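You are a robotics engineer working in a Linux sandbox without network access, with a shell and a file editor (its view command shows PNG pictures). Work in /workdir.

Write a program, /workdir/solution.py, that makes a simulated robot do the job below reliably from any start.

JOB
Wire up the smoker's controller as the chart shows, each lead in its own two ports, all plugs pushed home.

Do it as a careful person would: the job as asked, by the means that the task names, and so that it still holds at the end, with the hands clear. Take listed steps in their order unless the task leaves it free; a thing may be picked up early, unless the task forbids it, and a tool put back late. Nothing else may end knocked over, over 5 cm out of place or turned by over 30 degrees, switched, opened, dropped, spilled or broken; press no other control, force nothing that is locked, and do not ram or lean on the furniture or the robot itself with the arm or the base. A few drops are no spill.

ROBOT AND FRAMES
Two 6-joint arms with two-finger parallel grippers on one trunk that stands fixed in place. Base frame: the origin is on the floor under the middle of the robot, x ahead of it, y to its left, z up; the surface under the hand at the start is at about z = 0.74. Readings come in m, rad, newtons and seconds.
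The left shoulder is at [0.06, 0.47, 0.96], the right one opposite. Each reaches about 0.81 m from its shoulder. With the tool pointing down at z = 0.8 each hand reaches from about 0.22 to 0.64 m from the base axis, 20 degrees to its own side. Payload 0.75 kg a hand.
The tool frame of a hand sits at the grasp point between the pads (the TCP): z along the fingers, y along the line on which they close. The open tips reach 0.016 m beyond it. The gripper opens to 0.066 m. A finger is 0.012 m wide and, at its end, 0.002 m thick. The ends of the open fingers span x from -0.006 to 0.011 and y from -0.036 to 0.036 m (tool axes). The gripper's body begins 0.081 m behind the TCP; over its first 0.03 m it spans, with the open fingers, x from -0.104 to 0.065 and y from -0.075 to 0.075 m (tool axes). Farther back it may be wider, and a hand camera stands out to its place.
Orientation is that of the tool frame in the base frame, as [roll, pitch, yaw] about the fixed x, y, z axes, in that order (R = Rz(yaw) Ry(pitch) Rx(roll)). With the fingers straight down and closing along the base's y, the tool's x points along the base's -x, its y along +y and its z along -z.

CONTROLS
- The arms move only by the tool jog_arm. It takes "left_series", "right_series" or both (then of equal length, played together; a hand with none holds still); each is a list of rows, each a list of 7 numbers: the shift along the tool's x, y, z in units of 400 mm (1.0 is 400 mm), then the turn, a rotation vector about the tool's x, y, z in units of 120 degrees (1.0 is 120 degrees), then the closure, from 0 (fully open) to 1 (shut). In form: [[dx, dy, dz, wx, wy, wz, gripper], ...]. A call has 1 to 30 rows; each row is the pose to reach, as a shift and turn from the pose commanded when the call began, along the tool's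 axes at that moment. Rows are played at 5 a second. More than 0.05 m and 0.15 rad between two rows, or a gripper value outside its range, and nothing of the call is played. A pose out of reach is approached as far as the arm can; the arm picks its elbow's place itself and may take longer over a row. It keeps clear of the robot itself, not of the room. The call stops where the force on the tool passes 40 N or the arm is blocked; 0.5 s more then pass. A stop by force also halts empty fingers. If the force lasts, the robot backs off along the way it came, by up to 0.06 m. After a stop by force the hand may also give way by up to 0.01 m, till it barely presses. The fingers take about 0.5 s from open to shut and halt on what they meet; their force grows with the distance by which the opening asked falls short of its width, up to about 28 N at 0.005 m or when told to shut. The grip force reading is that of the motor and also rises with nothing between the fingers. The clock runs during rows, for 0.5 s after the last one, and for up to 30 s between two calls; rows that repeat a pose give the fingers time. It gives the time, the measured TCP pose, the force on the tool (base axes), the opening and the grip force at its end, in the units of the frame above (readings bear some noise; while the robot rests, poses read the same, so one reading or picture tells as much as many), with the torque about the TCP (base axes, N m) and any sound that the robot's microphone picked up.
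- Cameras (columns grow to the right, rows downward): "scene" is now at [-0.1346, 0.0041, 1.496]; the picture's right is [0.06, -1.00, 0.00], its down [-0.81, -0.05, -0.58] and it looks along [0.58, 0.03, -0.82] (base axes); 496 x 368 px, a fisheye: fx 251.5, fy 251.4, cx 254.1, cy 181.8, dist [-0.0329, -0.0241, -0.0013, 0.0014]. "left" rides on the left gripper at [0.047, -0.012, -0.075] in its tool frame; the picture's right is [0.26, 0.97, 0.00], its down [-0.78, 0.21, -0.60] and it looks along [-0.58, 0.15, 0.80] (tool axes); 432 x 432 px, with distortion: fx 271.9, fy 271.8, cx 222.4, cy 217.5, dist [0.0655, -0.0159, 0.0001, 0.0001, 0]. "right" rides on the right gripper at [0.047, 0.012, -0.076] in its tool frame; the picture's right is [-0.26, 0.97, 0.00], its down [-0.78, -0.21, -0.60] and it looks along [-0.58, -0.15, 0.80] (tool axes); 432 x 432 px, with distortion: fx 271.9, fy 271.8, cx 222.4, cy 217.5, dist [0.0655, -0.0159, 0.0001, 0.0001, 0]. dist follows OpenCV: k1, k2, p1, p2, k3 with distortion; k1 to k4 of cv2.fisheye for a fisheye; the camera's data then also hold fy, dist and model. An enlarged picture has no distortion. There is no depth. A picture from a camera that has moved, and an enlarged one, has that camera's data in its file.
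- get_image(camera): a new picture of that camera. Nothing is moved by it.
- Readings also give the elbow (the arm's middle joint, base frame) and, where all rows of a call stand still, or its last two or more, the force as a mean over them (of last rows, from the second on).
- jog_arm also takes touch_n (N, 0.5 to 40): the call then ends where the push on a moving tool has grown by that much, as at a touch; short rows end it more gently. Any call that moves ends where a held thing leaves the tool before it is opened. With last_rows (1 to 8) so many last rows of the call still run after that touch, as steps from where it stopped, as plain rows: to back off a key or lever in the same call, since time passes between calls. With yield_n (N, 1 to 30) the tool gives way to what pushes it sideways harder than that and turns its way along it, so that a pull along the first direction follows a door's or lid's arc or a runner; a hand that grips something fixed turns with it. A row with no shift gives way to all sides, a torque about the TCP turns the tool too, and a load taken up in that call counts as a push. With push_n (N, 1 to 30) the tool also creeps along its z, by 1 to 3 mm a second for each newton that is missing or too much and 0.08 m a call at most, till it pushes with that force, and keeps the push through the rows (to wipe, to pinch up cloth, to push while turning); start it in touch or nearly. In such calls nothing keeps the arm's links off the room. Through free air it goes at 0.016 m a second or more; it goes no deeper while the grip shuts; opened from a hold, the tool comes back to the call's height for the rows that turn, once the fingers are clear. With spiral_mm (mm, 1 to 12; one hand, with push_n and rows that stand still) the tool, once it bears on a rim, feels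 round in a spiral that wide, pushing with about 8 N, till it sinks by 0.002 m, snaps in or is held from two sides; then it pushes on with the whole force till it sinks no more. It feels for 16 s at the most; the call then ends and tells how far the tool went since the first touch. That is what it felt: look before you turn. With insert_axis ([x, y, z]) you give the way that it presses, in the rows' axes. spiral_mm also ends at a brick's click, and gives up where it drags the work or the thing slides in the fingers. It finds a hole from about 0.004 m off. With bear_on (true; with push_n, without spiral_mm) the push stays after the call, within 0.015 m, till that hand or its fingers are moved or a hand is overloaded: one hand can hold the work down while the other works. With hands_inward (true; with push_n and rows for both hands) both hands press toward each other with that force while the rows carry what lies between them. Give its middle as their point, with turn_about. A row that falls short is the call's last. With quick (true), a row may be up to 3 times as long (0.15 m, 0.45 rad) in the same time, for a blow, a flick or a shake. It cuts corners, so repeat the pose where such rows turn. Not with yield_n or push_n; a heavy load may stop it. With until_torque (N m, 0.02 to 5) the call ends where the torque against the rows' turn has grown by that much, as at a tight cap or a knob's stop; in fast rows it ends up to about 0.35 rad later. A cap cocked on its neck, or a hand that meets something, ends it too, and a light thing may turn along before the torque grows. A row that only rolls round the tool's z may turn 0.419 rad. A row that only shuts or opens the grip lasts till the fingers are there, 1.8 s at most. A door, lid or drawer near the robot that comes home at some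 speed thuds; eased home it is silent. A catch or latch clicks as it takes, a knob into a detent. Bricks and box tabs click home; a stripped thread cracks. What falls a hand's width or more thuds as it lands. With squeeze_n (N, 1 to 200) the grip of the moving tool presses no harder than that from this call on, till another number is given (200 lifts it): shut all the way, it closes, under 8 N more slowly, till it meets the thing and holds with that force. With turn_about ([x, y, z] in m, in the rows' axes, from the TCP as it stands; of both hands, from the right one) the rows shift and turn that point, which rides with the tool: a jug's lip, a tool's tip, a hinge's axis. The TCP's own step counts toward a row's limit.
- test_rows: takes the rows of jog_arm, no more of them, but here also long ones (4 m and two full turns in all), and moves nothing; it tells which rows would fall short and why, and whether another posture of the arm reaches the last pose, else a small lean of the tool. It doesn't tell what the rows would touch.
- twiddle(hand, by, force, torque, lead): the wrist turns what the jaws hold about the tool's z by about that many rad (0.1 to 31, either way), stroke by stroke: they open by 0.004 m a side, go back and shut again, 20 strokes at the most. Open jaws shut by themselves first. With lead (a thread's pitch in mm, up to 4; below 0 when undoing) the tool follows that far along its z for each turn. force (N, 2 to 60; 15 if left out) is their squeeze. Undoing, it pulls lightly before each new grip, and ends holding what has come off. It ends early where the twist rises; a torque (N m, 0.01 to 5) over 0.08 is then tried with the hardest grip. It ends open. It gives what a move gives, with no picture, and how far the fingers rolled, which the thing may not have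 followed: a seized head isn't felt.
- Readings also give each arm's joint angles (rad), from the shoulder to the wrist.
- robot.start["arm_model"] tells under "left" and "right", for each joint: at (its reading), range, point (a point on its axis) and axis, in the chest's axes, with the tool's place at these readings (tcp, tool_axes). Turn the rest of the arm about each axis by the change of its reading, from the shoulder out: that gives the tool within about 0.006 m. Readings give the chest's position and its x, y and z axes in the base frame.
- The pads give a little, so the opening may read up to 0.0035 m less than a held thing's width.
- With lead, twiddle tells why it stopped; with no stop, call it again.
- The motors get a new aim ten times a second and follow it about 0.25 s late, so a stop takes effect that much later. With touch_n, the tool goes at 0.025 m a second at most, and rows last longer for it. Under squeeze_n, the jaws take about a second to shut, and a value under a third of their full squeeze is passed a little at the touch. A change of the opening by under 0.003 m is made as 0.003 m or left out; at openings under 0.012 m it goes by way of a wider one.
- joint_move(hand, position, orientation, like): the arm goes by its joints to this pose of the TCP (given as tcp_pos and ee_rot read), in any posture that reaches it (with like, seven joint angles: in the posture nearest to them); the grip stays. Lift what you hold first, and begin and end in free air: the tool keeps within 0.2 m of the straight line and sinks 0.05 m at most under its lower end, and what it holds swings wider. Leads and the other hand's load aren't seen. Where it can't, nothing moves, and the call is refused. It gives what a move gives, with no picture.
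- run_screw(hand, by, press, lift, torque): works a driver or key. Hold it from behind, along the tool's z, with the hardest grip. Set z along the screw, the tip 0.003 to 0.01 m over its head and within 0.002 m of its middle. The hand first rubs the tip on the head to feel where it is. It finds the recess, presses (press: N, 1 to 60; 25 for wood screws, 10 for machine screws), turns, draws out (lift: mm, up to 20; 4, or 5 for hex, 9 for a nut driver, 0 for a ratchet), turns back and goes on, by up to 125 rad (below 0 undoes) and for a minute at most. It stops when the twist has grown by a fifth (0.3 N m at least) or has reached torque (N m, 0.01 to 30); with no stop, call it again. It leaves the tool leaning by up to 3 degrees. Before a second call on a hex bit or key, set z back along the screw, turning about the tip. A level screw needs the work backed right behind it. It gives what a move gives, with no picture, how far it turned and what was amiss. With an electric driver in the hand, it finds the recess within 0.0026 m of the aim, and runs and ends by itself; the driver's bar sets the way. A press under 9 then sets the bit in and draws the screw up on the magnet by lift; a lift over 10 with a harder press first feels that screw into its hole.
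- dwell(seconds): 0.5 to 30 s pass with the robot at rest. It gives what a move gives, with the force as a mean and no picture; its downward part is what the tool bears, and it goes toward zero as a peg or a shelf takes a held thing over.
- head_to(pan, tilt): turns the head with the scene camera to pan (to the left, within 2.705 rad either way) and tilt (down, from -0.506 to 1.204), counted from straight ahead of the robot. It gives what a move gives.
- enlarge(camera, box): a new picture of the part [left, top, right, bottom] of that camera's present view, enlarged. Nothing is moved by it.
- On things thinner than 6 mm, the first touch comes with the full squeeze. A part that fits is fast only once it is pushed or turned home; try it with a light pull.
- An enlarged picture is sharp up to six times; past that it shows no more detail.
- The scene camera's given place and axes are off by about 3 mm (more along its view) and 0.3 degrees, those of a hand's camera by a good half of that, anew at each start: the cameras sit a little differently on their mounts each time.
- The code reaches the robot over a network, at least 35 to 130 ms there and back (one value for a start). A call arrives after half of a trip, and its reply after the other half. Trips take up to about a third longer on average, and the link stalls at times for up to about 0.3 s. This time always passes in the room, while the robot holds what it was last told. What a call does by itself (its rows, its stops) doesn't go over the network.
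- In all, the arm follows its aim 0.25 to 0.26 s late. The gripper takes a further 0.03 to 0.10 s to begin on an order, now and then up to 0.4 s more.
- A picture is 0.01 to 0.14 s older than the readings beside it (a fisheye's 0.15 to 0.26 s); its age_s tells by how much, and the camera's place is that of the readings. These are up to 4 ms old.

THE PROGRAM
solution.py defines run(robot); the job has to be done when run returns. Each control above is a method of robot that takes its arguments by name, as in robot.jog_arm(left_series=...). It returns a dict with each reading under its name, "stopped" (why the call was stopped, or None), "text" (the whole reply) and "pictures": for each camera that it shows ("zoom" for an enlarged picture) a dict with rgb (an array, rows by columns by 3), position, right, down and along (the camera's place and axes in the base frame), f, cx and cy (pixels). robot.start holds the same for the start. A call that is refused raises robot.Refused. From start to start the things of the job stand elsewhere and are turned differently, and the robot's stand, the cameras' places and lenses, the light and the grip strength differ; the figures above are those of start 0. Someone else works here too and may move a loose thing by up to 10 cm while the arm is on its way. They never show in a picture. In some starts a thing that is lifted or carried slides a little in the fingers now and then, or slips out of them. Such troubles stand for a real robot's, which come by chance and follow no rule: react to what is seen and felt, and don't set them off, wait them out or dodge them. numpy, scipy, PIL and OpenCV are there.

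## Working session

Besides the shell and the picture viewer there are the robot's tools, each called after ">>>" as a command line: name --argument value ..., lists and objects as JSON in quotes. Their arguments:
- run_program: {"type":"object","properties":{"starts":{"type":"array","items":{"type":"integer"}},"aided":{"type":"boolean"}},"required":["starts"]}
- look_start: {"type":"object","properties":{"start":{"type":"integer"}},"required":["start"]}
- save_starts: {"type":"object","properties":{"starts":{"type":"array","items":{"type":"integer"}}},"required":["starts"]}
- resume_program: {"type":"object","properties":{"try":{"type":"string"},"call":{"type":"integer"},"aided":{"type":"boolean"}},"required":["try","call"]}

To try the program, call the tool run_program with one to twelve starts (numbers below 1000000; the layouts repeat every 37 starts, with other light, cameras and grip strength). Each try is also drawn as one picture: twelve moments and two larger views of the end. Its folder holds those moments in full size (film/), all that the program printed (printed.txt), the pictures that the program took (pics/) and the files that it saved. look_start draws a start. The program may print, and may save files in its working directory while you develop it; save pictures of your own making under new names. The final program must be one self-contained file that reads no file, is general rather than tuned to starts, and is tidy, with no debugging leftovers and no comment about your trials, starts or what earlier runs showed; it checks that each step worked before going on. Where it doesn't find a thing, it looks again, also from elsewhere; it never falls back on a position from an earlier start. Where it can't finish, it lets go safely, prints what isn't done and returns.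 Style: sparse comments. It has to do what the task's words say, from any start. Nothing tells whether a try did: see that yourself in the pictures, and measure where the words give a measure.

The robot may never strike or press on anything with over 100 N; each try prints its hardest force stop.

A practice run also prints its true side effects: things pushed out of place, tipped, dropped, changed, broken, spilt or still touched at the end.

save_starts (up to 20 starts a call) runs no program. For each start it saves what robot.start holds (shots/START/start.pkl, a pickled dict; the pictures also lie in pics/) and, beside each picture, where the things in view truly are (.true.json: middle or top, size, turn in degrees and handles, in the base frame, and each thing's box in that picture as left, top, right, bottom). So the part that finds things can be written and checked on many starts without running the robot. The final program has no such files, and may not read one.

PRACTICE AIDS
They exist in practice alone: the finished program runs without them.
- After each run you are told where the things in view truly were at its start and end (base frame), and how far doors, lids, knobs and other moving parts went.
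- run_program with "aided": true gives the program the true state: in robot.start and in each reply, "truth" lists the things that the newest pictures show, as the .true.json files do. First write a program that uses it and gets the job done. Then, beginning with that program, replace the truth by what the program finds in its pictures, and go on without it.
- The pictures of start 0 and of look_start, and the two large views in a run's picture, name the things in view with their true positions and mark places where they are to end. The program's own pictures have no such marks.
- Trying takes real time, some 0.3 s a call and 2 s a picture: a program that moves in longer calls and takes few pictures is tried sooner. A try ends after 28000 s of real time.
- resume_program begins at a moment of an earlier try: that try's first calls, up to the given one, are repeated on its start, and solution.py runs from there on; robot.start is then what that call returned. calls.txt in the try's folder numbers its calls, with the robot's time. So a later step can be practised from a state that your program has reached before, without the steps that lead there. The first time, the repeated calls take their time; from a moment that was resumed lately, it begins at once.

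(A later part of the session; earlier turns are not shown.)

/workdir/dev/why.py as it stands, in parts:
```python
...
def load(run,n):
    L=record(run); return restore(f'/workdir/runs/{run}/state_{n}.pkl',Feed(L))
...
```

View /workdir/pics/charts.png

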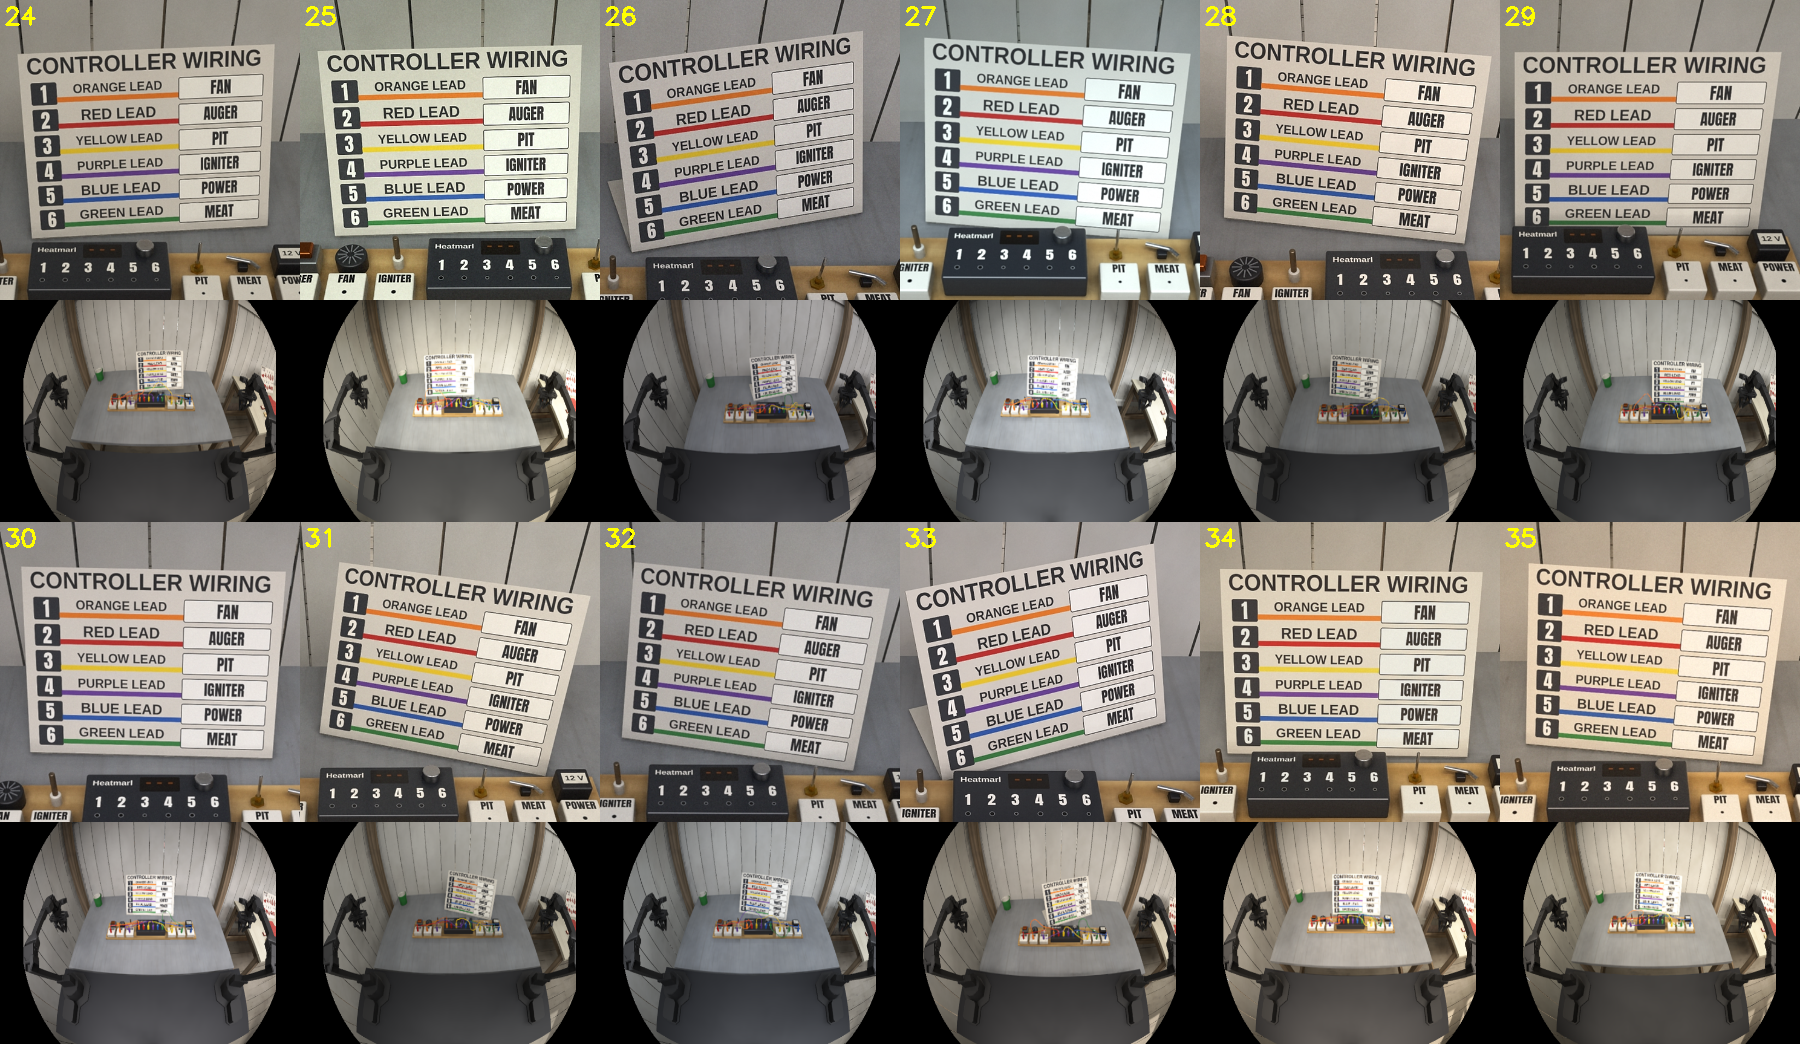

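View /workdir/runs/048_start28/film.png

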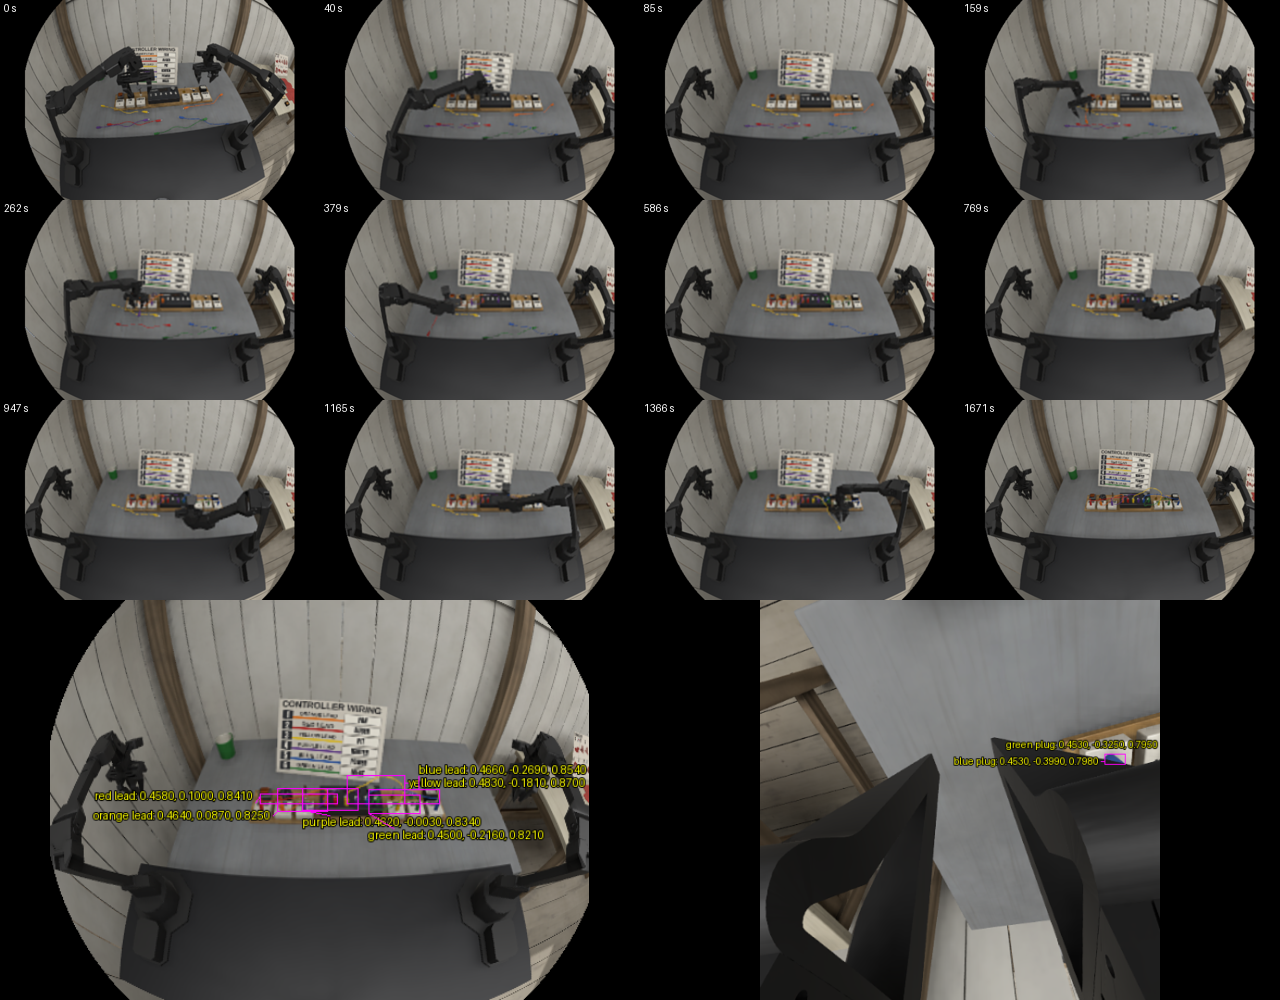

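```bash
cd /workdir && python3 - <<'EOF'
import glob,cv2,numpy as np,os,json
for s in (28,29):
    d=f'runs/048_start{s}'
    fs=sorted(glob.glob(d+'/pics/*.png'),key=lambda f:int(os.path.basename(f).split('_')[0]))
    P=[]
    for f in fs:
        j=json.load(open(f[:-4]+'.json')) if os.path.exists(f[:-4]+'.json') else {}
        pos=j.get('position',[0,0,2]); P.append((f,pos[2]>1.35,pos))
    last=[i for i in range(len(P)-1) if not P[i][1] and P[i+1][1] and i>30 and P[i][2][1]<0.0]
    ims=[]
    for i in last:
        a=cv2.resize(cv2.imread(P[i][0]),(230,230)); a=np.uint8(255*(a/255.)**0.7); cv2.putText(a,f'{s}:'+os.path.basename(P[i][0]).split('_')[0],(4,18),0,0.55,(0,255,255),2); ims.append(a)
    ims+=[np.zeros_like(ims[0])]*(-len(ims)%7)
    cv2.imwrite(f'pics/stops{s}.png',np.vstack([np.hstack(ims[k:k+7]) for k in range(0,len(ims),7)]))
a,b=(cv2.imread(f'pics/stops{s}.png') for s in (28,29)); cv2.imwrite('pics/stops.png',np.vstack([a,b]))
EOF
grep -n "#" solution.py | cut -c1-170 | head -60; grep -n "print(" solution.py | cut -c1-150
```

```text
24:# Geometry
108:# Arm kinematics
157:# Pictures
251:# The board, in its own frame: the origin lies under the middle of the row of box ports
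309:                        self.pins[i] = 0.014 if radius < 0.003 else 0.01  # narrow ports take the long pins
337:# Where a hand's camera stands, told from the marks on the board
457:# Plugs
463:GLARE = {'orange': 7, 'yellow': 14}  # how far the hue may rise where the picture's red is at its limit
633:# The chart
677:    colours += [colour for colour in COLOURS if colour not in colours]  # a hidden last row takes what is left
692:# Driving the soft arms
694:BAND = np.array([0.003, 0.02, 0.007, 0.002, 0.003, 0.002])  # rad of command that friction takes up
705:        self.fix, self.sightings = np.zeros(15), []  # joint offsets, base shift, camera mount
887:# Keeping clear of things
889:PINCH = np.array([0.002, 0.0, 0.0105])  # where the plug's axis passes between the pads, in tool axes
958:    pinch = PINCH + UP * abs(roll) * (0.007 + 0.018 * abs(tilt))  # the lower finger has to stay above the table
1034:# Choosing what to do next
1042:SPRING = 0.213  # how far from its port a lead lets its free plug lie
1043:ALOFT = TABLE + 0.32  # held this high, a lead's other plug just leaves the table
1045:SPECK = 15  # fewer points than this are not taken for a piece of cable
1277:# The job
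1281:AHEAD = 0.028  # a plug waits this far in front of its port
1282:APPROACHES = (0.018, 0.026, 0.0)  # and comes down this far in front of it, in turn
1283:TRAILING = ((0.22, 0.285, 0.1), (0.09, 0.225, 0.6), (0, 0.135, 1))  # way back, height and wrist's turn as a lead is laid out
1284:RINGS = np.array([[0.00364, 0.0026], [0.00355, 0.002554]])  # radii of wide and narrow ports, on a box and on the controller
1285:GIVE = -0.0005  # how far below the lid a pin that rests on it is read to be
1286:TOUCH = 9.5  # the upward force that tells of the fingertips on the table
1287:NARROWEST = 0.0115  # the least opening that a held plug reads
1288:PROUD = (0.0015, 0.0009)  # seen this far above home, a plug in a box or in the controller is pressed again
1289:ENTERED = 0.0062  # the gap under a plug whose pin is in
1290:HOME = (0.0009, 0.0017)  # and the most that is seen under one that is home, before and after it was heard to snap
1291:TOE = np.array([0.007, 0, 0.016])  # the fingertips' lower corner, in tool axes
1484:            # a lean toward the camera has nearly the outline of the same lean away from it
1567:            with suppress(Trouble):  # the jerk as it comes out may end the call
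1599:        if cost >= NEVER or held.axis[2] < 0.35 and port >= 6:  # the camera would see the dark lid edge-on
1741:            # a lid that is met lower than it looked also lies farther along the line of sight
1837:                print(f'Leaving another way: {trouble}.')
1949:                    print(f'The {colour} plug has come out of its port.')
1980:                print(f'Trying again: {trouble}.')
2002:            return print('Not done: no lead is plugged in.')
2006:                    print(f"Not done: the {colour} plug is not home in {'the controller' if port >= 6 else 'its box'}.")
2014:        print('All six leads are plugged in as the chart shows.')
2016:        print(f'Stopping: {trouble}.')
```

View /workdir/pics/stops.png

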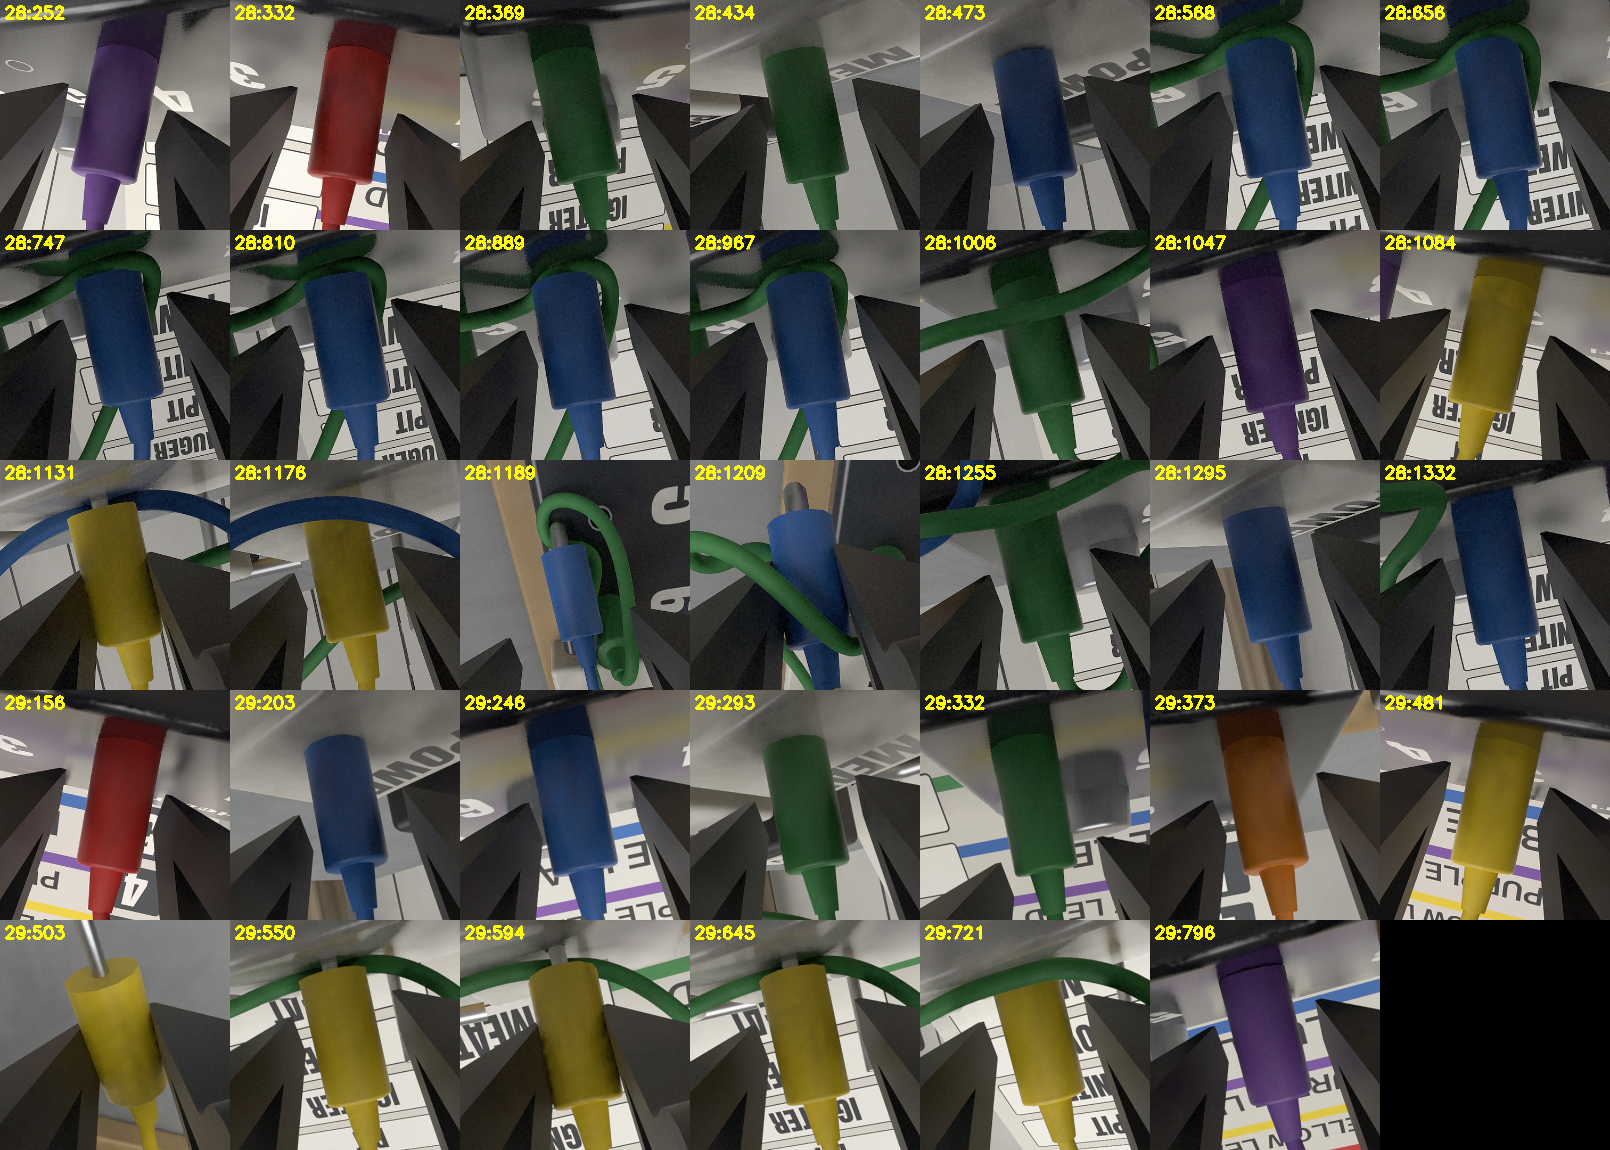

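```bash
cd /workdir && python3 - <<'EOF'
import glob,cv2,numpy as np,os
fs=sorted(glob.glob('runs/048_start28/pics/*.png'),key=lambda f:int(os.path.basename(f).split('_')[0]))
a=[f for f in fs if os.path.basename(f).startswith('1332_')][0]
A=cv2.resize(cv2.imread(a),(700,700),interpolation=cv2.INTER_CUBIC)
B=cv2.imread(fs[-2]); h=B.shape[0]; B=cv2.resize(B[int(.2*h):int(.62*h),int(.42*h):int(.84*h)],(700,700),interpolation=cv2.INTER_CUBIC)
cv2.imwrite('pics/last28.png',np.uint8(255*(np.hstack([A,B])/255.)**0.6))
EOF
cmp solution.py runs/048_start35/solution.py && echo unchanged
```

```text
unchanged
```

View /workdir/pics/last28.png

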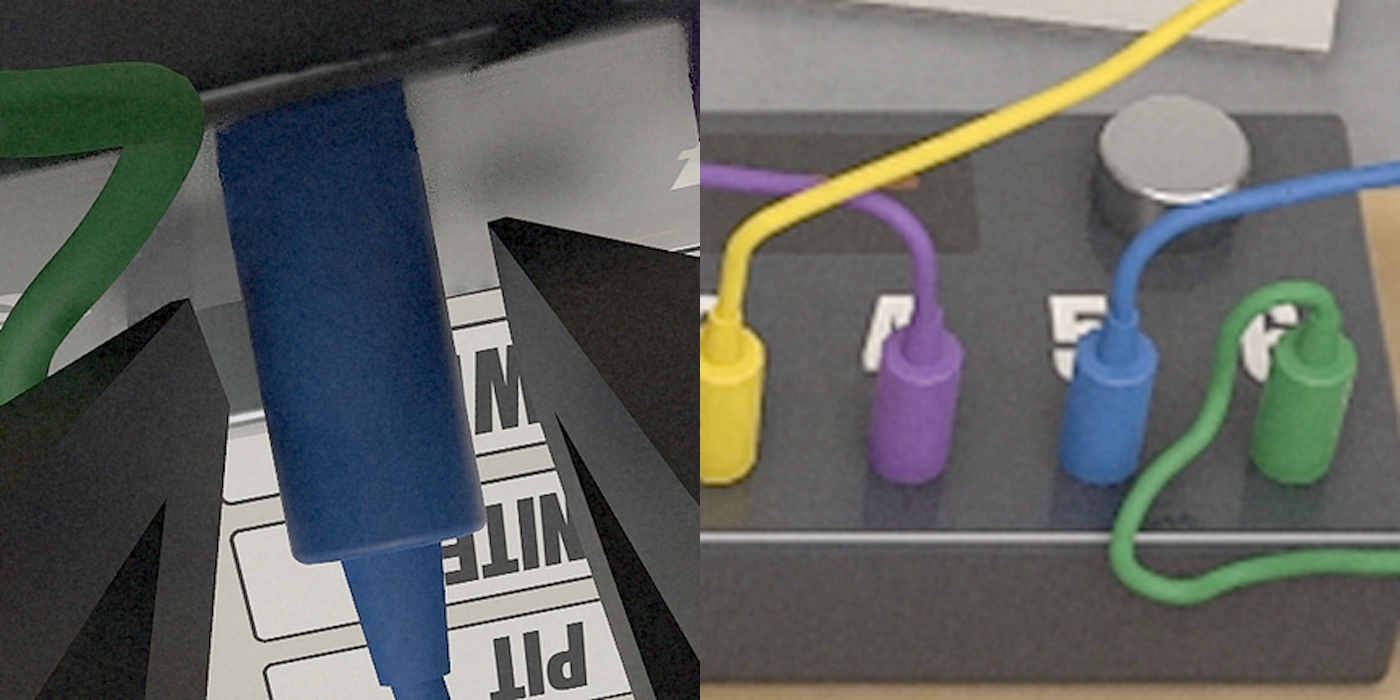

